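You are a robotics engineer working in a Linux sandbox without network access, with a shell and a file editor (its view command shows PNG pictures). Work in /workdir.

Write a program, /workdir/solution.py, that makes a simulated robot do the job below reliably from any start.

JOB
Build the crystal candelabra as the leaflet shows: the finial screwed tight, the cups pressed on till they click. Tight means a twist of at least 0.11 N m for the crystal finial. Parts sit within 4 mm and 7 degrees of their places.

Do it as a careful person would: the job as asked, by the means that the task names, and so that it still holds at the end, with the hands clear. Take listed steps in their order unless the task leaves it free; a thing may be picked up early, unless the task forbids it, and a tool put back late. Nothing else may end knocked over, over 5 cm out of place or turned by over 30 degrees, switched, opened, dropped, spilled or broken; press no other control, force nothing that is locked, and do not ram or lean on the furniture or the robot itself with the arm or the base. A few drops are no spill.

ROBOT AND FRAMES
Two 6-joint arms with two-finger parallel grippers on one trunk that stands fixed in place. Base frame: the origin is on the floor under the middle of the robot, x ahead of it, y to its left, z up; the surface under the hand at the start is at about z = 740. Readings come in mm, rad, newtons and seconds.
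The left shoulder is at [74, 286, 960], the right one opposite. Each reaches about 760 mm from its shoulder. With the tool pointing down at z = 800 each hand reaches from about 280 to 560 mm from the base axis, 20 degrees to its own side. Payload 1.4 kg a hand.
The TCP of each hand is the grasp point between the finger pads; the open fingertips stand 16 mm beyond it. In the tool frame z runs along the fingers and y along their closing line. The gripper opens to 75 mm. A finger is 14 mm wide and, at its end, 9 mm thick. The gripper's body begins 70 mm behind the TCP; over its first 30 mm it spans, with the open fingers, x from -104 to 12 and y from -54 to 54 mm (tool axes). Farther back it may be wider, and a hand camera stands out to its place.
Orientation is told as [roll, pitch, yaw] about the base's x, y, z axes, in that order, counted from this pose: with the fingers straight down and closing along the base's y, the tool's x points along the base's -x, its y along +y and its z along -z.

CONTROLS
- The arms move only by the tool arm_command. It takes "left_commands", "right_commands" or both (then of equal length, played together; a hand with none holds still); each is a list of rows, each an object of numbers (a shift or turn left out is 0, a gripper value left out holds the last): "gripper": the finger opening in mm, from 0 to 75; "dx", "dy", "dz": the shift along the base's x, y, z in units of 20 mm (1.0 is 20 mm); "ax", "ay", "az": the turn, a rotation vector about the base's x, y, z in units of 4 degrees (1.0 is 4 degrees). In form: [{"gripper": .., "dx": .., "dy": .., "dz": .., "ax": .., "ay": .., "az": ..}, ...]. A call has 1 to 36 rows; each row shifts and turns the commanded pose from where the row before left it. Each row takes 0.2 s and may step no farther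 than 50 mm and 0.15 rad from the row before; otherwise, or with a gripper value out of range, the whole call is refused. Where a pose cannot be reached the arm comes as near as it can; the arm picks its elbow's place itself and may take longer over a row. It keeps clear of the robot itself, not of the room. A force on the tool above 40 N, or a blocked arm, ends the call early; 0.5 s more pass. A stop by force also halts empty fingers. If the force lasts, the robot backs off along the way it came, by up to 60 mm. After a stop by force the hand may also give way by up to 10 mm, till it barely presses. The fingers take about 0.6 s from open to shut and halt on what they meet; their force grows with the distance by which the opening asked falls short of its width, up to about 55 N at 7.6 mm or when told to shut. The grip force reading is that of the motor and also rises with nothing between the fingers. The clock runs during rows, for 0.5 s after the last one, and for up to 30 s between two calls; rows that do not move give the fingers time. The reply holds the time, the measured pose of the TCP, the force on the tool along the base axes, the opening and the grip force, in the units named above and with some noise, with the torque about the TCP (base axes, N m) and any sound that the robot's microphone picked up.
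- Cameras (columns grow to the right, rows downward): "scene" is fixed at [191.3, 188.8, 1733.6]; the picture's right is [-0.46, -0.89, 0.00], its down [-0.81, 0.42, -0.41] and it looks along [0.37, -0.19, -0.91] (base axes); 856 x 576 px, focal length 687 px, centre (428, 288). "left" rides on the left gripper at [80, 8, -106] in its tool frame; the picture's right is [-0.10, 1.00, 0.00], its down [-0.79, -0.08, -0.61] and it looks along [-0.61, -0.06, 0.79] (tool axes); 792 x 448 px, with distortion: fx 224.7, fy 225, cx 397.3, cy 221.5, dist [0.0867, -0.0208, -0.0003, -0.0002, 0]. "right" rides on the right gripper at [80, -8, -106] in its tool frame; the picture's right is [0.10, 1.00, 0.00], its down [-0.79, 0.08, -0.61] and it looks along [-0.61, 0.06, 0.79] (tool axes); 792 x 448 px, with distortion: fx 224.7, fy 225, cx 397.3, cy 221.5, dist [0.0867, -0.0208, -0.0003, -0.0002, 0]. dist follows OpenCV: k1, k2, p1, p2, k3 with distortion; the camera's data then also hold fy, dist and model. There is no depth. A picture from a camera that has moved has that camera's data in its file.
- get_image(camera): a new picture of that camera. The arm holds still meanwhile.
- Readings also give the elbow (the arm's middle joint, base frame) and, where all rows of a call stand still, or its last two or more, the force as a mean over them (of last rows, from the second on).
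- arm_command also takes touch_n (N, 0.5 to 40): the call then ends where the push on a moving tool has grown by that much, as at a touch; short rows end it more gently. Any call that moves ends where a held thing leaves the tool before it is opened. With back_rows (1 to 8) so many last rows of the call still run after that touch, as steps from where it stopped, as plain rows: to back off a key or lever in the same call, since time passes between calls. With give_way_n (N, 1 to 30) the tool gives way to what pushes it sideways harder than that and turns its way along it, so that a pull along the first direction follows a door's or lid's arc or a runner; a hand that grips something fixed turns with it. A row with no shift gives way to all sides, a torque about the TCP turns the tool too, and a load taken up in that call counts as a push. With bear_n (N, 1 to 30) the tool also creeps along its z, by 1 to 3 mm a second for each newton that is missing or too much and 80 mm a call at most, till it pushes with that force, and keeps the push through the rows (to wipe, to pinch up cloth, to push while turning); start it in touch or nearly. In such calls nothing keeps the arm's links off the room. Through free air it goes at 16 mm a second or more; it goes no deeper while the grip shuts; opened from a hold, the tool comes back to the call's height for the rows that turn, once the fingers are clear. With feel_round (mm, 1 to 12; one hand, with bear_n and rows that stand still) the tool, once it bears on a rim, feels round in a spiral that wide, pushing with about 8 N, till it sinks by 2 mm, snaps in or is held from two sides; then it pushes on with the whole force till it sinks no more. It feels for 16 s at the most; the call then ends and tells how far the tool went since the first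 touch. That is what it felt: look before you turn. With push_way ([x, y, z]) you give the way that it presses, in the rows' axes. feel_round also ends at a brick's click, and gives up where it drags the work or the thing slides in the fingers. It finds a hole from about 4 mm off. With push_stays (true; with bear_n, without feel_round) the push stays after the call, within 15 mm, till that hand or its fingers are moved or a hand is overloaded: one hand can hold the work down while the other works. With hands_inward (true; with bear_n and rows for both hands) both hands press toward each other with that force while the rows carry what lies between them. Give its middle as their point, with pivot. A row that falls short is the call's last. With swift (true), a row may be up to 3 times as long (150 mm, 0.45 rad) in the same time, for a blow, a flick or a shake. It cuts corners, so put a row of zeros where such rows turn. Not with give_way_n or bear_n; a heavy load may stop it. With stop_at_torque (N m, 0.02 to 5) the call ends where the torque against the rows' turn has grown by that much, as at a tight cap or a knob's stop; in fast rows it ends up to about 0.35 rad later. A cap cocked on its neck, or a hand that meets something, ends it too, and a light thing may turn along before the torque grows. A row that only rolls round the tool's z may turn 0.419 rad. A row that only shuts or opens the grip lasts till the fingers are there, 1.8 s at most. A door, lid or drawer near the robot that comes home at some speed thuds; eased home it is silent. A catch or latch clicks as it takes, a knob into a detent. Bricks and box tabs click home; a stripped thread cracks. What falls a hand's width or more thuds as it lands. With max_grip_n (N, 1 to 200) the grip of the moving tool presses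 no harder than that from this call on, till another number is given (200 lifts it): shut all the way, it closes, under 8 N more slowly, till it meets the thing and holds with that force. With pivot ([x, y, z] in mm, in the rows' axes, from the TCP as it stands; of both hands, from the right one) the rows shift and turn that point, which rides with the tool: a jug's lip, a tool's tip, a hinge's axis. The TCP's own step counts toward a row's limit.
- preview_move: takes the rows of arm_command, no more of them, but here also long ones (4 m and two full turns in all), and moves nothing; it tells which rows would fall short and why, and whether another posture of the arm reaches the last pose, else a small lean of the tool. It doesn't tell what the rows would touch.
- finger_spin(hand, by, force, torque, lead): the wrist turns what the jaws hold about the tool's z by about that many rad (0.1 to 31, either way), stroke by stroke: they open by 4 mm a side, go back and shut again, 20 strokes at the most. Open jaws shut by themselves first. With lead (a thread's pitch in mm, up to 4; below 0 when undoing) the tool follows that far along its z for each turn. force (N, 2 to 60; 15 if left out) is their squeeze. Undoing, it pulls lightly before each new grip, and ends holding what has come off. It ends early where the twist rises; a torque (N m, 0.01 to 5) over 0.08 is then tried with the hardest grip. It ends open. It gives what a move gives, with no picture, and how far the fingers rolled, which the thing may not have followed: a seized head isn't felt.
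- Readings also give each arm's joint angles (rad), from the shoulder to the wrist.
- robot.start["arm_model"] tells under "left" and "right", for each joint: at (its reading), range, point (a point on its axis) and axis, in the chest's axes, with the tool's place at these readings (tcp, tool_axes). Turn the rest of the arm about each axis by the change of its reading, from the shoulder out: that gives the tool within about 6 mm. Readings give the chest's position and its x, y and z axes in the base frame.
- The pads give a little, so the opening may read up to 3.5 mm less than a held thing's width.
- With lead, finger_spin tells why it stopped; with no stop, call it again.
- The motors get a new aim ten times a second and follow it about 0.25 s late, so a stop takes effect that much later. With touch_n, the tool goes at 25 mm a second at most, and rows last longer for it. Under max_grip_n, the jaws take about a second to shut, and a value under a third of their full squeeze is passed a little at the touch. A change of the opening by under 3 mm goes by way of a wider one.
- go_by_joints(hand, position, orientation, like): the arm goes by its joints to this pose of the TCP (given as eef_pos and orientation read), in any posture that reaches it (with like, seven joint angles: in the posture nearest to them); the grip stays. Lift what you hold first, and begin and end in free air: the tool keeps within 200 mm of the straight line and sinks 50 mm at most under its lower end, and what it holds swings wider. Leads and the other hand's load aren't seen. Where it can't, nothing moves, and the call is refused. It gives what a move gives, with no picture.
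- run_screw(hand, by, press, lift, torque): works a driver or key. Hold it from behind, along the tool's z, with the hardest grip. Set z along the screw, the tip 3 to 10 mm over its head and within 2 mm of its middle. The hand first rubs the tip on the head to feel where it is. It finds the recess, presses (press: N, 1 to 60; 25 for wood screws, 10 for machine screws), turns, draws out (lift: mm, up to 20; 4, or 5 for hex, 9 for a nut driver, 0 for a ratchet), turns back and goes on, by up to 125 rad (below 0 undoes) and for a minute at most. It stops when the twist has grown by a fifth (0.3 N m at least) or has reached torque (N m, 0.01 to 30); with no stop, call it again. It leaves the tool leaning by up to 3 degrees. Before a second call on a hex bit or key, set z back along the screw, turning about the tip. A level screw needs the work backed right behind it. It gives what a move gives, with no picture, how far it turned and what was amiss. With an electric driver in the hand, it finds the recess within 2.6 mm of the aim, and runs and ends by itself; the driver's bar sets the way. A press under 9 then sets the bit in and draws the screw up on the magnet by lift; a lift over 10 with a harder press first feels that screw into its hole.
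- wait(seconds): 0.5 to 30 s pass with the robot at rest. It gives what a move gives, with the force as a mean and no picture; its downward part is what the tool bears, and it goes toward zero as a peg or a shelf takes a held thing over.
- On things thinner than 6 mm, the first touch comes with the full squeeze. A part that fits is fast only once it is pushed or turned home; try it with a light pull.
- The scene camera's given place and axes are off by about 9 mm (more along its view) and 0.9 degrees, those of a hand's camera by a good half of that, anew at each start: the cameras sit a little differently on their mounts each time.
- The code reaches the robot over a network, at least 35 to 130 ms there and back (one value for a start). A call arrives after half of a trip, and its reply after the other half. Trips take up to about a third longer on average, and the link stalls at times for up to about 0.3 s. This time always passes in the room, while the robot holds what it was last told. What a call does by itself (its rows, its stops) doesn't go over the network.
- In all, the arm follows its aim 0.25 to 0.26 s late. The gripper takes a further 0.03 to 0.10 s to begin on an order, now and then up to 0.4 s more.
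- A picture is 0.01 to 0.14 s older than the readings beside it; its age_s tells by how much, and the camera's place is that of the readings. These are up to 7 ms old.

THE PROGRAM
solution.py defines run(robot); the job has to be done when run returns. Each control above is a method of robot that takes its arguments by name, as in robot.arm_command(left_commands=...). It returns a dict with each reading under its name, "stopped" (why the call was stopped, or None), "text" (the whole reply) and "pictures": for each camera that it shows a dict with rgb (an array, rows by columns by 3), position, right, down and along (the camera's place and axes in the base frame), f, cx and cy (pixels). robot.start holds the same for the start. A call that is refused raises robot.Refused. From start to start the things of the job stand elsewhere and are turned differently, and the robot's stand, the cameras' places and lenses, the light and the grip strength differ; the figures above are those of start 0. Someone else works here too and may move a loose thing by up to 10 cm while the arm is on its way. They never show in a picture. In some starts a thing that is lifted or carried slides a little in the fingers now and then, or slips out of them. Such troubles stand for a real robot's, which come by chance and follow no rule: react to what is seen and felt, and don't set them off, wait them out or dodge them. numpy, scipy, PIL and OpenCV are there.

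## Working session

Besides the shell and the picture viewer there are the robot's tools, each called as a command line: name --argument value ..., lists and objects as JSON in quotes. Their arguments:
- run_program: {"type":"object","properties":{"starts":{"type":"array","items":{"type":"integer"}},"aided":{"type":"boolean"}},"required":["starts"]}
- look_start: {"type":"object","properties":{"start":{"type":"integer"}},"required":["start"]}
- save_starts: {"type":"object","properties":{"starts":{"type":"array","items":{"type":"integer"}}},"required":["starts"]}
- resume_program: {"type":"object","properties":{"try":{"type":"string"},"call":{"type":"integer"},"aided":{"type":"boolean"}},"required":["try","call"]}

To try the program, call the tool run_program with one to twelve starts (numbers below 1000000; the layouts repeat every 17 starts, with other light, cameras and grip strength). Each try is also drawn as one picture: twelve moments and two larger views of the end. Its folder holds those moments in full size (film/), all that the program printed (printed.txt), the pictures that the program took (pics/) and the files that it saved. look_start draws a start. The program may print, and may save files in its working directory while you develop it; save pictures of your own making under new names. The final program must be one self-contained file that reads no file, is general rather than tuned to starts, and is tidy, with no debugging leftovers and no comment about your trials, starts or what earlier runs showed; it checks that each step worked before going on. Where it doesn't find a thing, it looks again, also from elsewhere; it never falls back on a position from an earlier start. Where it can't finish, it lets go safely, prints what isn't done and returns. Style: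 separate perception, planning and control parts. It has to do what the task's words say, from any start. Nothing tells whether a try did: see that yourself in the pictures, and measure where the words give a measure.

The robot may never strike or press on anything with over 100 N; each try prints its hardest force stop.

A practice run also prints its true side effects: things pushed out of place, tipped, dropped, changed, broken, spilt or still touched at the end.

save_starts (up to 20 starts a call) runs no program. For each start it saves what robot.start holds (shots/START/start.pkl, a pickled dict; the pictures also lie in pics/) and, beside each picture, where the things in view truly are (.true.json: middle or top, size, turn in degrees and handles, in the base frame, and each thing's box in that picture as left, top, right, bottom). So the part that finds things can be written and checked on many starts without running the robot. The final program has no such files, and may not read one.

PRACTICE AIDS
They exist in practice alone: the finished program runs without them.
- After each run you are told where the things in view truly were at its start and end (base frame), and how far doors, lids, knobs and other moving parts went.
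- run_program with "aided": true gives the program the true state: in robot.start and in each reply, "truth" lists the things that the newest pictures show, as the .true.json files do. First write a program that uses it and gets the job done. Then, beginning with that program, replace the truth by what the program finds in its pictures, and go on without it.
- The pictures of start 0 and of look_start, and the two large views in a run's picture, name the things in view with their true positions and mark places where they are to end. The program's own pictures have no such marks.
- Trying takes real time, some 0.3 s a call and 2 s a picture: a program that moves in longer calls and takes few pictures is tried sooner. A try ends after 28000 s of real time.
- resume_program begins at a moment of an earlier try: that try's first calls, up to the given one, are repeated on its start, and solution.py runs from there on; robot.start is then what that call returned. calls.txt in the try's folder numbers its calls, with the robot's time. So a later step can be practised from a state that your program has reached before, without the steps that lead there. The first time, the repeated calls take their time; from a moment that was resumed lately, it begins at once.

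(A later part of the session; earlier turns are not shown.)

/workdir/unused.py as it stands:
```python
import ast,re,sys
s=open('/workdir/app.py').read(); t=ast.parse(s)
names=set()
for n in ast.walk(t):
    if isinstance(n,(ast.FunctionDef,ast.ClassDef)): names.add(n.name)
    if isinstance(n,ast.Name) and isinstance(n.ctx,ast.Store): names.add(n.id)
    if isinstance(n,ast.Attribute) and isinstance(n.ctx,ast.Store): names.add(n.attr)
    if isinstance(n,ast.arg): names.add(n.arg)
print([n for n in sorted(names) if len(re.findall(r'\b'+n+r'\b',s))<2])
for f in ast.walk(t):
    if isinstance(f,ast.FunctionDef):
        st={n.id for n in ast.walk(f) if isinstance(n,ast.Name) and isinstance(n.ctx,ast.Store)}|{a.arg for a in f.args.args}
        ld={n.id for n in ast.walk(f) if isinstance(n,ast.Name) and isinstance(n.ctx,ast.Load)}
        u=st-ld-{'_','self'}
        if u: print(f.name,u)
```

```bash
cd /workdir; cat src/70_job.py
```

```text
class Wrench:
    """A hand that turns the finial clockwise on its seat, in strokes from one yaw to another.

    Height is how far the finial is reckoned to be above its place.
    """

    OPENING, SNUG_TORQUE, PART_STROKE = FINIAL.width + 14, 0.13, 20 * DEG

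    def __init__(self, arm, seat, tilt, height, low, high):
        self.arm, self.seat, self.tilt, self.low, self.high = arm, seat, tilt, low, high
        self.height = float(np.clip(height - 1, 1, THREAD_LENGTH))

    @property
    def yaw(self):
        yaw = yaw_and_tilt(inverse(self.seat.frame()) @ self.arm.gripper.world)[0]
        middle = (self.low + self.high) / 2
        return middle + wrapped(yaw - middle)

    def pose(self, yaw):
        return self.seat.frame(self.height) @ grip_on(FINIAL, yaw, self.tilt)

    def _sweep(self, end, **options):
        yaws = np.linspace(self.yaw, end, int(abs(end - self.yaw) / 0.135) + 2)[1:]
        self.arm.move([self.pose(yaw) for yaw in yaws], 43, **options)

    def regrip(self, squeeze):
        self.arm.set_grip(self.OPENING)
        self._sweep(self.high)
        self.arm.set_grip(0, max_grip_n=squeeze)
        if abs(self.arm.width - FINIAL.width) > 5:
            raise Trouble(f'the fingers closed to {self.arm.width} mm on the finial')

    def _make_room(self, angle, squeeze):
        if self.yaw - angle < self.low:
            self.regrip(squeeze)

    def run_down(self):
        """Makes whole strokes until the finial is near its place. The first two press a little."""
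        pushes = itertools.chain([2.0, 2.0], itertools.repeat(0.0))
        while self.height > 1.0:
            self._make_room(self.PART_STROKE, 25)
            self.height -= THREAD_PITCH * (self.yaw - self.low) / (2 * np.pi)
            self._sweep(self.low, push=next(pushes))

    def feel_on(self):
        """Makes part of a stroke. Returns whether the finial began to resist."""
        self._make_room(self.PART_STROKE / 2, 25)
        try:
            self._sweep(max(self.low, self.yaw - self.PART_STROKE), stop_at_torque=self.SNUG_TORQUE)
        except Resistance:
            return True
        return False

    def force_on(self, angle, squeeze):
        """Turns on by the angle, about the axis as the hand feels it."""
        self._make_room(angle, squeeze)
        aim = self.arm.aim
        axis = self.seat.point() + aim[:3, 3] - self.arm.gripper.position
        self.arm.play(between(aim, turned(aim, -UP * angle, axis), 20))


class Handler:
    """Moves the hands about the scene: to look, to take a part and to set it down again."""

    def __init__(self, robot):
        self.link = Link(robot)
        self.arms = [Arm(self.link, side) for side in ('left', 'right')]
        self.scene = Scene(self.link, self.arms)
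        self.worker, self.tours = self.arms[0], 0

    def other(self, arm):
        return next(other for other in self.arms if other is not arm)

    def held_by(self, arm):
        return next((thing for thing in self.scene.things if thing.parent is arm.gripper), None)

    def space(self, arm, opening=None, leave=()):
        """The room that the hand has with the other arm where it is now."""
        other = self.other(arm)
        return Space(self.scene, arm, opening, leave, other.skin(other.gripper.world))

    def travel(self, arm, goal, grip=None, ask_way=True):
        """Moves the hand through free air, once the other one has made way if need be."""
        if grip is None and (np.abs(difference(goal, arm.gripper.world)) < freedom(9, 2, 2)).all():
            return
        if grip is not None and grip < arm.width - 2:
            arm.set_grip(grip)
        try:
            way = choose_route(self.space(arm, grip), goal)
        except Trouble:
            if not ask_way:
                raise
            self.park(self.other(arm), ask_way=False)
            way = choose_route(self.space(arm, grip), goal)
        part = self.held_by(arm)
        arm.move(way, 26 if part else 40, grip, -part.kind.weight if part else 0, corners=True)
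        if np.linalg.norm(arm.gripper.position - goal[:3, 3]) > 35:
            arm.relax()
            raise Trouble(f'the {arm.side} hand is held up on its way')

    def park(self, arm, ask_way=True):
        self.travel(arm, park_pose(arm), ask_way=ask_way)

    def approach(self, arm, poses, grip=None):
        """Goes to the first of the poses, with the other hand clear of them all."""
        space = self.space(arm, grip, leave=self.scene.things)
        if not all(space.is_roomy(hand) for hand in poses):
            self.park(self.other(arm))
        self.travel(arm, poses[0], grip)

    def watch(self, worker, poses, opening, points, ask_way=False):
        """Sends the other hand to where its camera sees the points."""
        watcher = self.other(worker)
        hand = choose_watch_pose(self.scene, watcher, worker, poses, opening, points)
        self.travel(watcher, hand, FULL_OPENING if watcher.width < 70 else None, ask_way)

    def get_bearings(self):
        """Calibrates the cameras on the fingers and finds the mat, if need be from other places."""
        pictures = self.link.readings['pictures']
        for attempt in range(4):
            views = [View(pictures[arm.side], arm.gripper.camera) for arm in self.arms]
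            fits = [calibrate_mount(arm.gripper, [view]) for arm, view in zip(self.arms, views)]
            if min(fits) > 0.5 - 0.05 * attempt and self.scene.find_mat(views):
                return
            for arm in self.arms:
                arm.move([turned(park_pose(arm), (0, 6 * DEG * attempt, 0))], grip=FULL_OPENING)
            pictures = {arm.side: self.link.picture(arm.side) for arm in self.arms}
        raise Impasse('the fingers and the mat are not made out')

    def search(self):
        """Looks over the mat from one place after another, until nothing is missing."""
        for least in (0.42, 0.36, 0.33, Scene.SEEN):
            views = []
            for arm in self.arms:
                for hand in lookouts(self.scene, arm, self.tours):
                    self.travel(arm, hand, None if self.held_by(arm) else 20)
                    views.append(self.scene.snapshot(arm))
            self.scene.take_stock(views, least, fallen=bool(self.scene.upset) or self.tours > 3)
            self.tours += 1
            if not self.scene.missing:
                return

    def confirm(self, outlines, things, least=0):
        """Raises trouble where one of the things does not get at least that verdict."""
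        for thing in things:
            if thing in self.scene.things and verdict(outlines, thing) < least:
                self.scene.lose(thing)
                raise Trouble(f'the {thing.name} is not seen where it was')

    def observe(self, part, slip, arms=None):
        """Looks how the part lies in the hand or on its seat, and how the candelabra stands.

        Slip is how far the part may be from where it is thought to be. Returns the verdict on it.
        """
        loose = self.scene.sway()
        loose[part] = freedom(slip, 0.3 * slip, slip if part.kind.yaw_period else 0)
        guesses = {part: slips_of(part)} if is_held(part) else None
        outlines = self.scene.look(arms or self.arms, loose, guesses=guesses)
        self.confirm(outlines, [thing for thing in loose if thing is not part and arms is None])
        return verdict(outlines, part)

    def locate(self, taking):
        """Takes a close look at a part that is about to be taken.

        A camera that is low over the mat can't tell how far away it is, so the other one helps.
        """
        arm, part, arms = taking.arm, taking.part, [taking.arm]
        kind, lying = part.kind, abs(part.world[2, 2]) < 0.97
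        sight = unit(kind.middle(part.world) - arm.gripper.camera.position)
        if part.parent is None and sight[2] > -0.37:
            self.watch(arm, taking.poses, taking.opening, place(part.world, kind.skin[::8]))
            arms = self.arms
        slack = freedom(4, 0, 6 if lying else 3 if kind.yaw_period else 0,
                        lift=3 if part.parent in (self.scene.foot, self.scene.crown) else 0)
        guesses = None
        if part.parent is None and len(kind.rests) > 1 and part in self.scene.upset:
            guesses = {part: topplings_of(part)}
        outlines = self.scene.look(arms, {part: slack}, (16, 8, 3), guesses)
        self.confirm(outlines, [self.scene.crown] if self.scene.foot in part.lineage() else [])
        self.confirm(outlines, [part], least=1)

    def plan_taking(self, parts):
        """A way to take one of the parts. Where there is none, their places are doubted."""
        taking = choose_taking(self.scene, parts)
        if taking is None:
            for part in parts:
                self.scene.lose(part)
            raise Trouble(f'no hand can take the {parts[0].name}')
        return taking

    def close_on(self, arm, part, rough=False):
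        """Shuts the fingers, which stand round the part. In a rough hold any width will do."""
        arm.set_grip(0, max_grip_n=part.kind.squeeze)
        if arm.width < 3 or not (rough or abs(arm.width - part.kind.width) < 5):
            self.scene.lose(part)
            raise Trouble(f'the fingers closed to {arm.width} mm on the {part.name}')
        held = inverse(arm.gripper.world) @ part.world
        part.rest_on(arm.gripper, held if rough else centred(held, part.kind))

    def grasp(self, taking):
        """Brings a hand to a part and closes it."""
        arm, part = taking.arm, taking.part
        self.worker = arm
        arm.tried.append(taking.poses[-1])
        self.approach(arm, taking.poses, taking.opening)
        self.locate(taking)
        if part.kind in BEADS and taking.frame[:3, 2] @ part.world[:3, 2] < 0:
            part.world = part.kind.flipped(part.world)
        if np.linalg.norm(difference(part.world, taking.frame) * np.repeat([1, 40], 3)) > 12:
            raise Trouble(f'the {part.name} has been moved')
        grip = part.world @ taking.grip
        arm.move([shifted(grip, 35 * taking.way_out), raised(grip, 6)], 14)
        arm.steer(arm.gripper, grip[:3, 3], 1.8, 1.8)
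        self.close_on(arm, part, taking.rough)

    def pick_up(self, taking):
        """Lifts a part. One that could only be nipped is set down again in the open."""
        arm, part = taking.arm, taking.part
        lift = (25 + part.kind.sunk * (part.parent is not None)) / max(taking.way_out[2], 0.5)
        self.grasp(taking)
        arm.move([shifted(arm.gripper.world, taking.way_out * lift)], 10, push=-part.kind.weight)
        if taking.rough:
            self.set_down(arm)
        elif self.observe(part, 2.5, [arm]) < 0:
            raise Trouble(f'the {part.name} is not seen in the hand')

    def set_down(self, arm):
        """Puts what the hand holds on the mat. It is sought anew, for it may settle either way."""
        part = self.held_by(arm)
        if part is None:
            return
        high, low = choose_set_down(self.scene, arm, part)
        self.approach(arm, [high, low])
        self.observe(part, 2.5, [arm])
        low = raised(low, max(0, self.scene.level + 1 - part.kind.lowest(low @ part.local)))
        arm.move([low], 8, push=-part.kind.weight)
        arm.set_grip(part.kind.width + 12)
        self.scene.lose(part)
        arm.move([drawn_back(low, 45)], 16)

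    def has_clicked(self, part, seat):
        near = np.linalg.norm(part.position - seat.point()) < 12
        return part.kind is CUP and near and self.link.clicked

    def withdraw(self, seat):
        """Gets the working hand clear after a step has failed, with its part if it still has it."""
        arm = self.worker
        self.link.wait(0.5)
        arm.refresh()
        part = self.held_by(arm)
        if part and self.has_clicked(part, seat):
            self.scene.assign(part, seat)
            part.fixed = True
        elif part and arm.width > 0.4 * part.kind.width and arm.read('grip_force') > 5:
            rise = seat.depth + HOVER - seat.height_of(part)
            if rise > 0 and np.hypot(*unplace(seat.frame(), part.position)[:2]) < 15:
                arm.move([raised(arm.gripper.world, rise)], 8, push=-part.kind.weight)
            return
        elif part:
            self.scene.lose(part)
        if arm.width < seat.kind.width + 8:
            arm.set_grip(seat.kind.width + 12)
        space = self.space(arm)
        if space.clearance(arm.gripper.world) < 15 or space.height(arm.gripper.world) < 35:
            self.back_off(arm)

    def back_off(self, arm):
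        """Draws the hand out of the work. Where it is stopped, it takes the next best way."""
        for hand in retreats(self.space(arm)):
            try:
                arm.move([hand], 16)
                return
            except Trouble as trouble:
                print(f'While backing off: {trouble}.')


# ========================================================================== the job


class Builder(Handler):
    """Takes the leaflet's steps one by one, checks each, and tries again what did not work."""

    TRIES_A_STEP, TRIES_IN_ALL = 9, 70

    def __init__(self, robot):
        super().__init__(robot)
        self.seat = self.scene.seats[0]

    def build(self):
        """Fills the seats in their order. The mat is looked over before and once more after."""
        self.get_bearings()
        failures = 0
        for _ in range(self.TRIES_IN_ALL):
            try:
                if failures:
                    self.recover(failures)
                elif not self.tours or not self.scene.unfinished():
                    self.search()
                if not self.scene.unfinished():
                    return
                self.seat = self.scene.unfinished()[0]
                self.complete(self.seat)
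                failures = 0
            except Trouble as trouble:
                print(f'A step did not work: {trouble}.')
                failures += 1
                if failures == self.TRIES_A_STEP:
                    break
        raise Impasse('too many steps did not work')

    def recover(self, failures):
        """Clears up after a failed step. After several, the part is taken afresh."""
        self.withdraw(self.seat)
        if failures % 4 == 0:
            self.set_down(self.worker)
        if self.scene.missing or failures % 3 == 0:
            self.search()

    def complete(self, seat):
        """Brings a part to the seat, unless one sits there loosely, and makes it fast."""
        if seat.bearer not in self.scene.things:
            raise Impasse(f'the {seat.bearer.name} is not found')
        part, self.link.clicked = self.scene.occupant(seat), False
        if part:
            self.set_down(self.worker)
            self.grasp(self.plan_taking([part]))
        else:
            part = self.fetch(seat)
            self.link.clicked = False
            self.align(self.worker, part, seat)
            if self.scene.unfinished()[0].kind is not seat.kind:
                raise Trouble(f'the {self.scene.unfinished()[0].kind.name} is out of place')
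            self.enter(self.worker, part, seat)
        finish = {CUP: self.press, FINIAL: self.tighten}.get(seat.kind, self.slide)
        finish(self.worker, part, seat)
        self.let_go(self.worker, part, seat)

    def spares(self, kind):
        """The loose parts of the kind. If a search finds none, one may be mistaken for another."""
        if not self.scene.spares(kind):
            self.search()
        if not self.scene.spares(kind):
            self.scene.reconsider()
            self.search()
        if not self.scene.spares(kind):
            raise Impasse(f'no {kind.name} is found')
        return self.scene.spares(kind)

    def fetch(self, seat):
        """Carries a part over the seat. One that is held amiss is set down and taken anew."""
        for _ in range(5):
            if not self.held_by(self.worker):
                self.pick_up(self.plan_taking(self.spares(seat.kind)))
            arm, part, poses = self.worker, self.held_by(self.worker), None
            if part and part.kind is seat.kind:
                space = seating_space(self.scene, arm, part, seat)
                poses = choose_seating(space, seat, inverse(part.local))[1]
            if poses:
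                mouth = np.array([seat.point(seat.depth + height) + 8 * heading(angle)
                                  for height in np.linspace(-10, 25, 8) for angle in range(6)])
                passed = [poses[0], *poses[-2:], arm.gripper.world]
                self.watch(arm, passed, part.kind.width + 12, mouth, ask_way=True)
                self.travel(arm, poses[0])
                return part
            self.set_down(arm)
            self.search()
        raise Trouble(f'no grip on the {seat.kind.name} suits its place')

    def align(self, arm, part, seat):
        """Brings the part that the hand holds to just over where it enters its seat."""
        if self.observe(part, 2.5) < 1:
            raise Trouble(f'the {part.name} is not seen in the hand')
        goal = carrying(arm.gripper.world, part, seat.frame(seat.depth + 13))
        arm.move([goal], 8, push=-part.kind.weight)
        arm.steer(part, seat.point(seat.depth + 7), 2, 2.5)
        if self.observe(part, 1) < 1:
            raise Trouble(f'the {part.name} is not seen in the hand')

    def enter(self, arm, part, seat):
        """Lowers the part into the mouth of its seat. On the rim, it lightly feels round."""
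        arm.steer(part, seat.point(seat.depth + 3), 0.6, 2.2)
        offsets = [np.zeros(3)] * 8 + [(1.4 + 0.08 * k) * heading(0.55 * k) for k in range(20)]
        for k, offset in enumerate(offsets):
            sideways = (seat.point(seat.depth) + offset - part.position) * (1, 1, 0)
            arm.inch(part, sideways - 3 * UP * (k < 6), boldness=0.5)
            if seat.height_of(part) < seat.depth - 3.5 or self.has_clicked(part, seat):
                return
        raise Trouble(f'the {part.name} does not enter')

    def slide(self, arm, part, seat):
        """Lowers the part that has entered its seat as far as the hand can go along."""
        low, start = release_height(seat, inverse(part.local)), seat.height_of(part)
        for height in np.linspace(start, low, int(np.ceil(max(start - low, 1) / 32)) + 1)[1:]:
            goal = carrying(arm.gripper.world, part, seat.frame(height))
            arm.move([goal], 7, push=-part.kind.weight)
            if seat.height_of(part) > height + 9:
                break

    def press(self, arm, part, seat):
        """Presses a cup on its pin until it clicks. Between tries it settles in open fingers."""
        for _ in range(2):
            rest = arm.aim
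            for push in (3, 6, 9):
                arm.play(between(arm.aim, stepped(rest, arm.spring(push)), 8))
                if self.link.clicked and push > 5:
                    break
            arm.play(between(arm.aim, rest, 14))
            if self.link.clicked:
                part.fixed = True
                return
            arm.set_grip(CUP.width + 7)
            part.rest_on(seat.bearer, raised(seat.local, 1.5))
            self.close_on(arm, part)
        raise Trouble('the cup does not click')

    def tighten(self, arm, part, seat):
        """Turns the finial down stroke by stroke, until the whole candelabra turns along.

        The felt holds the foot with about twice the twist that the finial needs. A hand that lies
        too flat to turn the finial leaves it loose on the rod, to be taken anew.
        """
        tilt, height = yaw_and_tilt(inverse(part.local))[1], seat.height_of(part)
        if tilt > 52 * DEG:
            part.rest_on(seat.bearer, raised(seat.local, THREAD_LENGTH))
            return
        self.scene.assign(part, seat)
        space = Space(self.scene, arm, Wrench.OPENING, [part])
        wrench = Wrench(arm, seat, tilt, height, *stroke_range(space, seat, tilt))
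        poses = [wrench.pose(yaw) for yaw in np.linspace(wrench.low, wrench.high, 13)]
        self.watch(arm, poses, Wrench.OPENING, place(self.scene.crown.world, CROWN.skin[::40]))
        wrench.run_down()
        for _ in range(int(2 * np.pi * (THREAD_LENGTH + 1) / THREAD_PITCH / Wrench.PART_STROKE)):
            resists = wrench.feel_on()
            if (self.crown_turn(arm) > 2.5 * DEG or resists) and self.cinch(wrench):
                part.fixed = True
                return
        raise Trouble('the finial does not get tight')

    def crown_turn(self, worker):
        """Has the other hand look how far the crown has turned clockwise since it was last seen."""
        foot, crown, before = self.scene.foot, self.scene.crown, self.scene.crown.local
        guesses = [before @ upright(0, 0, 0, -yaw * DEG) for yaw in (8, 16, 24)]
        loose = {foot: freedom(2, 0.25, lift=0), crown: freedom(0.3, 0.3, 4)}
        self.scene.look([self.other(worker)], loose, guesses={crown: guesses})
        return wrapped(yaw_of(before) - yaw_of(crown.local), CROWN.yaw_period)

    def cinch(self, wrench):
        """Turns on in small steps with a firm grip. Tells whether the crown has gone along."""
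        wrench.regrip(40)
        self.crown_turn(wrench.arm)
        twist = 0.0
        for _ in range(15):
            wrench.force_on(3.5 * DEG, 40)
            twist += self.crown_turn(wrench.arm)
            if twist > 3.5 * DEG:
                return True
        return False

    def let_go(self, arm, part, seat):
        self.scene.assign(part, seat)
        arm.set_grip(part.kind.width + 12)
        arm.move([drawn_back(arm.gripper.world, 45)], 16)
        if self.observe(part, 1.5) < 1 and not part.fixed:
            self.scene.lose(part)
            raise Trouble(f'the {part.name} is not seen in its place')

    def stand_down(self):
        """Lets go of whatever a hand still has, and takes both hands clear of the work."""
        if self.scene.mat is None:
            return
        steps = [(self.park, self.worker), (self.park, self.other(self.worker))]
        if self.scene.unfinished():
            steps = [(self.withdraw, self.seat), (self.set_down, self.worker)] + steps
        for step, argument in steps:
            try:
                step(argument)
            except Trouble as trouble:
                print(f'While clearing away: {trouble}.')


def run(robot):
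    builder = Builder(robot)
    try:
        builder.build()
    except Impasse as impasse:
        print(f'Stopping: {impasse}.')
    builder.stand_down()
    left = [seat.kind.name for seat in builder.scene.unfinished()]
    print('Not done: ' + ', '.join(left) + '.' if left else 'The candelabra is built.')
```

```bash
cd /workdir; export OMP_NUM_THREADS=1 OPENBLAS_NUM_THREADS=1; time python3 t13.py 5 2 2>&1 | tail -30; python3 unused.py; awk 'length>100' app.py
```

```text
OK   cup 90 (418, -75) az -78 cpu2 r(y-78,t-30,th60)
OK   drop 84 (453, -90) az 143 cpu11 r(y1,t55,th-27,back,NIP0) rest84@386,-223,az84 r(y84,t6,th90)
OK   candle 90 (447, -112) az -83 cpu4 r(y-83,t-20,th70)
OK   finial 0 (427, -44) az 133 cpu25 r(y45,t55,th55,back,NIP0) rest0@387,-103,az31 r(y43,t40,th40)
OK   bead 0 (397, 85) az -174 cpu2 l(y-33,t45,th45)
OK   cup 70 (452, -89) az -23 cpu10 r(y-12,t50,th118,back,NIP15) rest90@386,-303,az-6 r(y-6,t-10,th80)
OK   drop 84 (406, -63) az -128 cpu6 r(y54,t45,th-39,back,NIP0) rest84@386,-223,az121 r(y121,t-34,th50)
OK   candle 90 (466, -178) az 96 cpu4 r(y96,t20,th110,back) rest90@386,-303,az-0 r(y-0,t-10,th80)
OK   cup 0 (474, -73) az -17 cpu27 r(y9,t55,th55,back,NIP15) rest0@386,-303,az97 r(y-0,t30,th30)
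OK   drop 84 (443, -61) az -48 cpu12 r(y-1,t55,th136,back,NIP0) rest84@386,-223,az-34 r(y-34,t6,th90)
OK   candle 0 (480, -108) az 50 cpu4 r(y49,t60,th60)
OK   finial 180 (380, -204) az -45 cpu12 r(y125,t-30,th150) rest90@386,-263,az7 r(y7,t-0,th90)
OK   bead 0 (429, 2) az 107 cpu5 r(y27,t45,th45)
OK   cup 0 (431, -132) az 158 cpu2 r(y48,t35,th35)
OK   drop 84 (418, -7) az -140 cpu4 l(y-140,t-34,th50)
OK   candle 0 (430, -77) az -28 cpu3 r(y43,t55,th55)
[]
outline {'eye'}
real	2m13.683s
user	2m13.157s
sys	0m0.091s
```

```bash
cd /workdir; cat src/60_control.py src/38_scene.py
```

```text
# ========================================================================== control


class Resistance(Trouble):
    """A turn has ended at the torque that was asked for."""


class Link:
    """The robot, its latest readings, and whether it has heard a click.

    Near misses counts how often it has held an arm back from its trunk or its other arm.
    """

    def __init__(self, robot):
        self.robot, self.readings = robot, robot.start
        self.clicked, self.near_misses = False, 0

    def _take(self, reply):
        self.readings = reply
        self.near_misses += 'would meet' in reply['text']
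        self.clicked |= any(line.startswith('heard') and ('snap' in line or 'click' in line)
                            for line in reply['text'].split('\n'))

    def command(self, **arguments):
        """Returns why the move ended early or fell short, if it did."""
        try:
            self._take(self.robot.arm_command(**arguments))
        except self.robot.Refused as refusal:
            raise Trouble(f'the robot refused a move: {refusal}')
        short = [line for line in self.readings['text'].split('\n') if 'out of reach' in line]
        return self.readings['stopped'] or ' '.join(short)

    def wait(self, seconds):
        self._take(self.robot.wait(seconds=seconds))

    def picture(self, camera):
        return self.robot.get_image(camera=camera)['pictures'][camera]


class Arm:
    """One arm. It takes true poses in the scene's frame and allows for its own errors.

    Tried lists the poses at which it has been sent to grip something. After a move that fell
    short it is adrift: its aim is known only roughly, until the next move shows it.
    """

    MAX_ROWS, ROW_KEYS = 36, ('dx', 'dy', 'dz', 'ax', 'ay', 'az')
    ROW_UNITS = np.repeat([20, 4 * DEG], 3)
    STIFFNESS = np.array([80.0, 80, 80, 10, 10, 10])
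    FRICTION_LAG = np.array([3.5, 8.5, 7, 10, 3, 3]) / 1000

    def __init__(self, link, side):
        self.link, self.side = link, side
        self.chain = Chain(link.readings, side)
        self.shoulder = self.chain.points[0]
        self.deviation = Deviation(self.chain)
        self.aim, self.lead, self.tried, self.adrift = self.reading, np.zeros(6), [], False
        picture = link.readings['pictures'][side]
        axes = turn(rotvec_of(np.array([picture[key] for key in ('right', 'down', 'along')]).T))
        self.gripper = Gripper(side, self.reading, pose(picture['position'], axes))

    def read(self, name):
        return np.array(self.link.readings[f'{self.side}_{name}'], float)

    @property
    def reading(self):
        return pose(self.read('eef_pos'),
                    Rotation.from_euler('xyz', self.read('orientation')).as_matrix() @ FINGERS_DOWN)

    @property
    def angles(self):
        return self.read('joint angles')[self.chain.used]

    @property
    def width(self):
        return float(self.read('width'))

    def refresh(self):
        self.gripper.world = stepped(self.reading, self.deviation.at(self.angles)[0])
        self.gripper.open_to(self.width)

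    def doubt(self):
        return 1.5 * self.deviation.at(self.angles)[1] + freedom(0.7, 0.15, 0.15)

    def learn(self):
        """Takes the gripper's present pose as what a picture has shown."""
        self.deviation.learn(self.angles, difference(self.gripper.world, self.reading),
                             self.gripper.doubt)

    def forget(self):
        self.deviation = Deviation(self.chain)

    def _solve(self, hand):
        """The reading and the joint angles at which the hand truly has that pose."""
        angles = self.angles
        for _ in range(2):
            reading = stepped(hand, -self.deviation.at(angles)[0])
            solved = self.chain.solve(reading, angles)
            if solved is None:
                return reading, None
            angles = solved
        return stepped(hand, -self.deviation.at(angles)[0]), angles

    def posture(self, hand):
        """The joint angles at which the hand has about that pose; None if it is out of reach."""
        reading = stepped(hand, -difference(self.gripper.world, self.reading))
        return self.chain.solve(reading, self.angles)

    def skin(self, hand, opening=None):
        """Points on the hand and the forearm, with the hand in that pose."""
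        points = place(hand, self.gripper.skin(self.width if opening is None else opening))
        angles = self._solve(hand)[1]
        if angles is None:
            return points
        elbow, wrist = self.chain.forward(angles)[2][2:4]
        return np.vstack([points, tube(elbow, wrist, 50).skin()])

    def _joint_step(self, angles, change):
        return difference(self.chain.forward(angles + change)[0], self.chain.forward(angles)[0])

    def _windup(self, angles, push):
        """How far the joints' aims must lead for the hand to push straight down with that force."""
        return -push / 1000 * self.chain.forward(angles)[1][2] / self.STIFFNESS

    def spring(self, push):
        """The step by which the aim must lead for the hand to push down with that force."""
        return self._joint_step(self.angles, self._windup(self.angles, push))

    def _track_play(self, last_steps, motion):
        """Keeps up with how far each joint's aim leads it, and with the flanks of the backlash."""
        jacobian, deviation = self.chain.forward(self.angles)[1], self.deviation
        for change in np.linalg.solve(jacobian, last_steps.T).T:
            self.lead = np.clip(self.lead + change, -self.FRICTION_LAG, self.FRICTION_LAG)
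        if np.linalg.norm(motion[:3]) < 12 and np.linalg.norm(motion[3:]) < 2 * DEG:
            change = np.linalg.solve(jacobian[:3, :3], motion[:3])
            deviation.flanks = np.clip(deviation.flanks + change / deviation.BACKLASH, -1, 1)
        else:
            deviation.flanks = (self.lead / self.FRICTION_LAG)[:3]

    def play(self, aims, grip=None, **options):
        """Sends one row for each aim."""
        while aims:
            batch, aims = aims[:self.MAX_ROWS], aims[self.MAX_ROWS:]
            steps = np.array([difference(b, a) for a, b in zip([self.aim] + batch, batch)])
            rows = [dict(zip(self.ROW_KEYS, row)) for row in (steps / self.ROW_UNITS).tolist()]
            if grip is not None:
                rows[0]['gripper'] = float(np.clip(grip, 0, FULL_OPENING))
            before = self.reading
            stopped = self.link.command(**{f'{self.side}_commands': rows}, **options)
            self._track_play(steps[-4:], difference(self.reading, before))
            self.aim = self.reading if stopped else batch[-1]
            self.refresh()
            if stopped:
                self.adrift = not self.link.readings['stopped']
                raise (Resistance if 'torque grew' in stopped else Trouble)(
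                    f'the {self.side} hand stopped: {stopped}')

    def move(self, poses, pace=30.0, grip=None, push=0.0, corners=False, **options):
        """Goes through the poses by at most pace a row, aiming ahead by what friction holds back.

        Push is the downward force to exert on the way. With corners, it halts at each pose.
        """
        aims, before = [self.aim], self.angles
        for hand in poses:
            reading, angles = self._solve(hand)
            if angles is not None:
                lag = np.clip(angles - before, -self.FRICTION_LAG, self.FRICTION_LAG)
                lead = self._joint_step(angles, lag + self._windup(angles, push))
                reading = stepped(reading, lead)
                before = angles
            aims += aims[-1:] * (corners and len(aims) > 1) + between(aims[-1], reading, pace)
        if len(aims) > 3:
            aims.insert(-1, stepped(aims[-2], 0.7 * difference(aims[-1], aims[-2])))
            aims.insert(1, stepped(aims[0], 0.3 * difference(aims[1], aims[0])))
        self.play(aims[1:], grip, **options)
        if self.adrift:
            self.aim = stepped(self.aim, difference(self.gripper.world, poses[-1]))
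            self.adrift = False

    def relax(self):
        self.play(between(self.aim, self.reading, 20))

    def _stiff_rates(self, body):
        """How a body that rides on the hand shifts with each of the arm's three stiff joints."""
        jacobian = self.chain.forward(self.angles)[1][:, :3]
        return jacobian[:3] + np.cross(jacobian[3:].T, body.position - self.gripper.position).T

    def inch(self, body, shift, pace=8.0, boldness=0.6):
        """Shifts such a body a little, taking up that share of the joints' play on the way."""
        rates = self._stiff_rates(body)
        change = np.linalg.solve(rates, shift)
        worthwhile = np.abs(change) * np.linalg.norm(rates, axis=0) > 0.3
        change += boldness * worthwhile * (np.sign(change) * self.FRICTION_LAG[:3] - self.lead[:3])
        goal = stepped(self.aim, self._joint_step(self.angles, np.r_[change, 0, 0, 0]))
        self.play(between(self.aim, goal, pace) + [goal])

    def steer(self, body, goal, sideways, upwards=1.5):
        """Lets such a body glide down until it is that near the goal, working against friction.

        A joint that has overshot takes up less of its play the next time.
        """
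        origin = self.aim[:3, 3] + goal - body.position
        boldness, ways = np.full(3, 0.6), np.zeros(3)
        for _ in range(16):
            error = goal - body.position
            if np.linalg.norm(error[:2]) < sideways and abs(error[2]) < upwards:
                return
            if np.linalg.norm(self.aim[:3, 3] + error - origin) > 22:
                break
            rise = max(error[2], -3) if abs(error[2]) > upwards else min(error[2], 0)
            shift = np.r_[error[:2], rise]
            way = np.sign(np.linalg.solve(self._stiff_rates(body), shift))
            boldness[way * ways < 0] *= 0.6
            self.inch(body, shift, boldness=boldness)
            ways = way
        if np.linalg.norm((goal - body.position) / (sideways, sideways, upwards)) > 2.5:
            raise Trouble(f'the {self.side} hand does not get to its place')

    def set_grip(self, width, **options):
        self.play([self.aim], width, **options)
def is_held(thing):
    return isinstance(thing.parent, Gripper)


def crowded(body, things):
    """Whether one of the things takes up the room of this one."""
    for thing in things:
        x, y, z = unplace(body.world, place(thing.world, thing.kind.skin)).T
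        within = np.hypot(x, y) < min(body.kind.radius, 60) - 5
        if (within & (z > 2) & (z < body.kind.height - 2)).any():
            return True
    return False


class Trouble(Exception):
    """A step did not work. The message says what was seen or felt."""


class Impasse(Exception):
    """There is no way on."""


class Scene:
    """What is known of the mat and the things on it, kept up to date from the hand cameras.

    Missing things are those whose place is not known. Upset ones have been lost at some time.
    """

    SEEN, SURELY_SEEN = 0.3, 0.45

    def __init__(self, link, arms):
        self.link, self.arms, self.mat = link, arms, None
        self.kit = [kind.body(np.eye(4)) for kind in (FOOT, RACK) + LEAFLET_ORDER
                    for _ in range(kind.count)]
        self.foot, self.rack, self.crown = (
            next(thing for thing in self.kit if thing.kind is kind) for kind in (FOOT, RACK, CROWN))
        self.seats, self.holes = leaflet_seats(self.foot, self.crown), rack_holes(self.rack)
        self.missing, self.upset, self.refuted = list(self.kit), set(), []

    @property
    def things(self):
        """The things whose places are known."""
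        missing = set(self.missing)
        return [thing for thing in self.kit if missing.isdisjoint(thing.lineage())]

    @property
    def level(self):
        return self.mat.position[2]

    def ground(self, points):
        """The height of the mat or the table under each of the points."""
        beside = (np.abs(unplace(self.mat.world, points)[:, :2]) > MAT_SIZE / 2 + 2).any(axis=1)
        return self.level - MAT_THICKNESS * beside

    def occupant(self, seat):
        for thing in self.kit:
            if thing.kind is seat.kind and thing.parent is seat.bearer:
                if np.linalg.norm(thing.position - seat.point()) < 20:
                    return thing
        return None

    def is_finished(self, seat):
        """Whether the seat has its part, made fast if it can be.

        The crown must also stand square, as long as no finial keeps it from being turned.
        """
        part = self.occupant(seat)
        if part is self.crown and not any(thing.kind is FINIAL and thing.parent is self.foot
                                          for thing in self.kit):
            return abs(wrapped(yaw_of(part.local) - yaw_of(seat.local), CROWN.yaw_period)) < 4 * DEG
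        return part is not None and (part.fixed or seat.kind not in (FINIAL, CUP))

    def unfinished(self):
        """The unfinished seats in the leaflet's order, and within a step from far to near."""
        seats = [seat for seat in self.seats if not self.is_finished(seat)]
        return sorted(seats, key=lambda seat: (LEAFLET_ORDER.index(seat.kind),
                                               -np.linalg.norm(seat.point()[:2])))

    def seat_for(self, part):
        return next(seat for seat in self.unfinished() if seat.kind is part.kind)

    def spares(self, kind):
        return [thing for thing in self.things
                if thing.kind is kind and thing.parent in (None, self.rack)]

    def sway(self):
        """How far the foot, and the crown if it is on, may have shifted since they were seen."""
        loose = {self.foot: freedom(1, 0.25, lift=0)}
        if self.crown.parent is self.foot:
            loose[self.crown] = freedom(0.4, 0.4, 2)
        return loose

    def hands(self):
        return [piece for arm in self.arms for piece in arm.gripper.pieces]

    def views(self, arms):
        return [View(self.link.picture(arm.side), arm.gripper.camera) for arm in arms]

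    def find_mat(self, views):
        """Fixes the common frame by the mat, as both hands see it."""
        rough = rough_mat(views, TABLE_HEIGHT)
        if rough is None:
            return False
        guesses = [arm.gripper.world for arm in self.arms]
        results = []
        for nudge in ((0, 0), (25, 0), (-25, 0), (0, 30), (0, -30)):
            mat = Body('mat', MAT, rough @ pose((*nudge, 0)))
            for arm, guess in zip(self.arms, guesses):
                arm.gripper.world = guess
            loose = {mat: freedom(60, 0, 8, lift=12),
                     **{arm.gripper: freedom(6, 3, 3) for arm in self.arms}}
            outlines = fit(views, [mat], loose, (50, 30, 16, 8, 3), self.hands())
            results.append((min(outline.support(mat)[0] for outline in outlines), mat,
                            [(arm.gripper.world, arm.gripper.doubt) for arm in self.arms]))
            if results[-1][0] > 0.55:
                break
        support, mat, hands = max(results, key=first)
        for arm, guess, (frame, doubt) in zip(self.arms, guesses, hands):
            arm.gripper.world, arm.gripper.doubt = (frame if support > self.SEEN else guess), doubt
            if support > self.SEEN:
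                arm.learn()
        self.mat = mat if support > self.SEEN else None
        return self.mat is not None

    def look(self, arms, loose=None, reaches=(10, 5, 3), guesses=None):
        """Takes a picture with each arm, and fits the hands and the loose things to them.

        Guesses lists, for some of the loose things, other poses on their bearers to start from.
        """
        loose, guesses, views = loose or {}, guesses or {}, self.views(arms)
        adrift = {*guesses, *(arm.gripper for arm in self.arms),
                  *(body for body, slack in loose.items() if slack[0] > 2)}
        unsure = [thing for thing in self.things if adrift.intersection(thing.lineage())]
        steady = [thing for thing in self.things if thing not in unsure]
        for arm, view in zip(arms, views):
            register(arm, view, self.mat, steady, self.hands() + unsure)
        hands = {arm.gripper: arm.doubt() for arm in arms}
        for _ in range(2):
            for body, frames in guesses.items():
                others = self.hands() + [thing for thing in self.things if thing is not body]
                choose_guess(views, body, [body.local] + frames, loose[body], others)
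            outlines = fit(views, [self.mat] + self.things, hands | loose, reaches, self.hands())
            gone = [thing for thing in self.things
                    if thing.parent is None and verdict(outlines, thing) < 0]
            astray = verdict(outlines, self.mat) < 0
            if astray or not [thing for thing in gone if self.follow(views, thing)]:
                break
        for arm, outline in zip(arms, outlines):
            if is_anchored(outline, self.mat):
                arm.learn()
            arm.refresh()
        return outlines

    def follow(self, views, thing):
        """Looks round its old place for a thing that may have been moved. Tells if it is found."""
        if lean_of(thing.world) > 10 * DEG:
            return False
        others = [other for other in self.things if thing not in other.lineage()]
        floor = pose(thing.position, self.mat.world[:3, :3])
        covers = others + self.hands()
        found = self.strewn(views, thing.kind, [0], floor, (125, 125), covers)
        for score, body in sorted(found, key=first, reverse=True):
            in_sight = sum(len(Outline(view, [body], covers).points) for view in views)
            if (score > self.SURELY_SEEN and in_sight > thing.kind.radius
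                    and not crowded(body, others)):
                before, slack = thing.local, freedom(1, 0, bool(thing.kind.yaw_period), lift=0)
                self.adopt(thing, body)
                choose_guess(views, thing, [before, thing.local], slack, covers)
                return True
        return False

    def snapshot(self, arm):
        """A view from where the arm is now, that stays valid when the arm has moved on."""
        view = self.look([arm])[0].view
        view.camera = Body('camera', world=view.camera.world)
        view.covers = [Body(piece.name, piece.solids, piece.world) for piece in self.hands()
                       if piece is not arm.gripper.camera]
        return view

    def strewn(self, views, kind, leans, floor, area, others):
        """Bodies of the kind that may lie within an area about the floor's origin, with scores.

        Upright ones are favoured, and so is the rack, which its load hides in part.
        """
        blinds = [blind_spots(view, others) for view in views]
        places = grid(kind, floor, area)
        places[:, 2] = self.ground(places)
        return [(score + 0.03 * (lean == 0) + 0.06 * (kind is RACK), body) for lean in leans
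                for score, body in candidates(views, blinds, kind, places, others, lean)]

    def seated(self, views, seat):
        """A body in the seat, after its score."""
        body = seat.kind.body(seat.frame())
        body.rest_on(seat.bearer)
        yaws = np.arange(0, seat.kind.yaw_period or 1e-6, 10 * DEG)
        guesses = [body.local @ upright(0, 0, 0, yaw) for yaw in yaws]
        slack = freedom(0.7, 0.7, 5 * (len(yaws) > 1), lift=3 if seat in self.seats else 0.3)
        return choose_guess(views, body, guesses, slack, self.things), body

    def take_stock(self, views, least, fallen):
        """Checks the loose things against the views, and seeks those that are missing.

        A find needs the least score. Only with fallen are things sought that are not upright.
        """
        if self.rack in self.things:
            self.follow(views, self.rack)
        if self.foot in self.things:
            fit(views, self.things, self.sway(), (10, 5, 3))
        for thing in self.kit:
            threaded = thing.kind in BEADS and thing.parent is self.foot
            if thing in self.things and not (thing.fixed or threaded or is_held(thing)):
                others = [other for other in self.things if other is not thing]
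                outlines = fit(views, [thing], {thing: freedom(1, lift=0)}, (4, 3), others)
                support = mean_support(outlines, thing) + 0.08 * self.is_faint(thing)
                if verdict(outlines, thing) and support < self.SEEN:
                    self.lose(thing)
        for group in ((FOOT,), (RACK,), (CROWN,), (DROP, CANDLE), BEADS + (FINIAL, CUP)):
            found = []
            for kind in {thing.kind for thing in self.missing if thing.kind in group}:
                found += [self.seated(views, seat) for seat in self.vacancies(kind)]
                if fallen or not kind.sunk:
                    found += self.strewn(views, kind, kind.rests if fallen else [0], self.mat.world,
                                         MAT_SIZE / 2 + (110 if fallen else 40), self.things)
            found = [(score - self.discredit(body), body) for score, body in found]
            for score, body in sorted(found, key=first, reverse=True):
                thing = next((thing for thing in self.missing if thing.kind is body.kind), None)
                if thing and score > least and (body.parent or not crowded(body, self.things)):
                    self.adopt(thing, body)

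    def vacancies(self, kind):
        """The empty holes for the kind, and its empty seats if the work has got as far as them."""
        due = self.unfinished()
        reached = LEAFLET_ORDER[:LEAFLET_ORDER.index(due[0].kind) + 1] if due else LEAFLET_ORDER
        return [seat for seat in self.holes + (self.seats if kind in reached else [])
                if seat.kind is kind and seat.bearer in self.things and not self.occupant(seat)]

    def is_faint(self, body):
        """Whether it is seen against something as pale as itself, and full of other edges.

        That is the leaflet for a candle on the crown, and the table for a part at the mat's edge.
        """
        if body.parent:
            return body.kind is CANDLE and body.parent is self.crown
        middle = unplace(self.mat.world, body.kind.middle(body.world))
        return (np.abs(middle[:2]) > MAT_SIZE / 2 - 15).any()

    def discredit(self, body):
        """What counts against a find: that it is faint, or that a closer look has refuted it."""
        refusals = sum(kind is body.kind and alike(kind, frame, body.world)
                       for kind, frame in self.refuted)
        return 0.08 * refusals + 0.15 * self.is_faint(body)

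    def adopt(self, thing, body):
        """Takes the body that was found for the thing, turned no more than its shape asks for.

        The round foot keeps the mat's axes.
        """
        yaws = np.arange(0, 2 * np.pi, thing.kind.yaw_period or 2 * np.pi)
        frame = min((body.world @ upright(0, 0, 0, yaw) for yaw in yaws),
                    key=lambda frame: np.linalg.norm(difference(frame, thing.world)[3:]))
        thing.parent = body.parent
        thing.world = pose(body.position, (self.mat.world if thing is self.foot else frame)[:3, :3])
        if thing in self.missing:
            self.missing.remove(thing)

    def assign(self, part, seat):
        """Takes the part to be sitting in the seat from now on."""
        if part.parent is not seat.bearer:
            yaw = yaw_of(inverse(seat.frame()) @ part.world)
            part.rest_on(seat.bearer, seat.local @ upright(0, 0, 0, yaw))

    def lose(self, thing):
        """Gives up what is known of the thing's place, so that it is sought anew."""
        if not is_held(thing):
            self.refuted.append((thing.kind, thing.world))
        thing.rest_on(None)
        self.upset.add(thing)
        if thing not in self.missing:
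            self.missing.append(thing)

    def reconsider(self):
        """Gives up what has been concluded about the parts that went astray on the mat."""
        for thing in self.things:
            if thing in self.upset and thing.parent is None and len(thing.kind.rests) > 1:
                self.lose(thing)
        self.refuted.clear()
```

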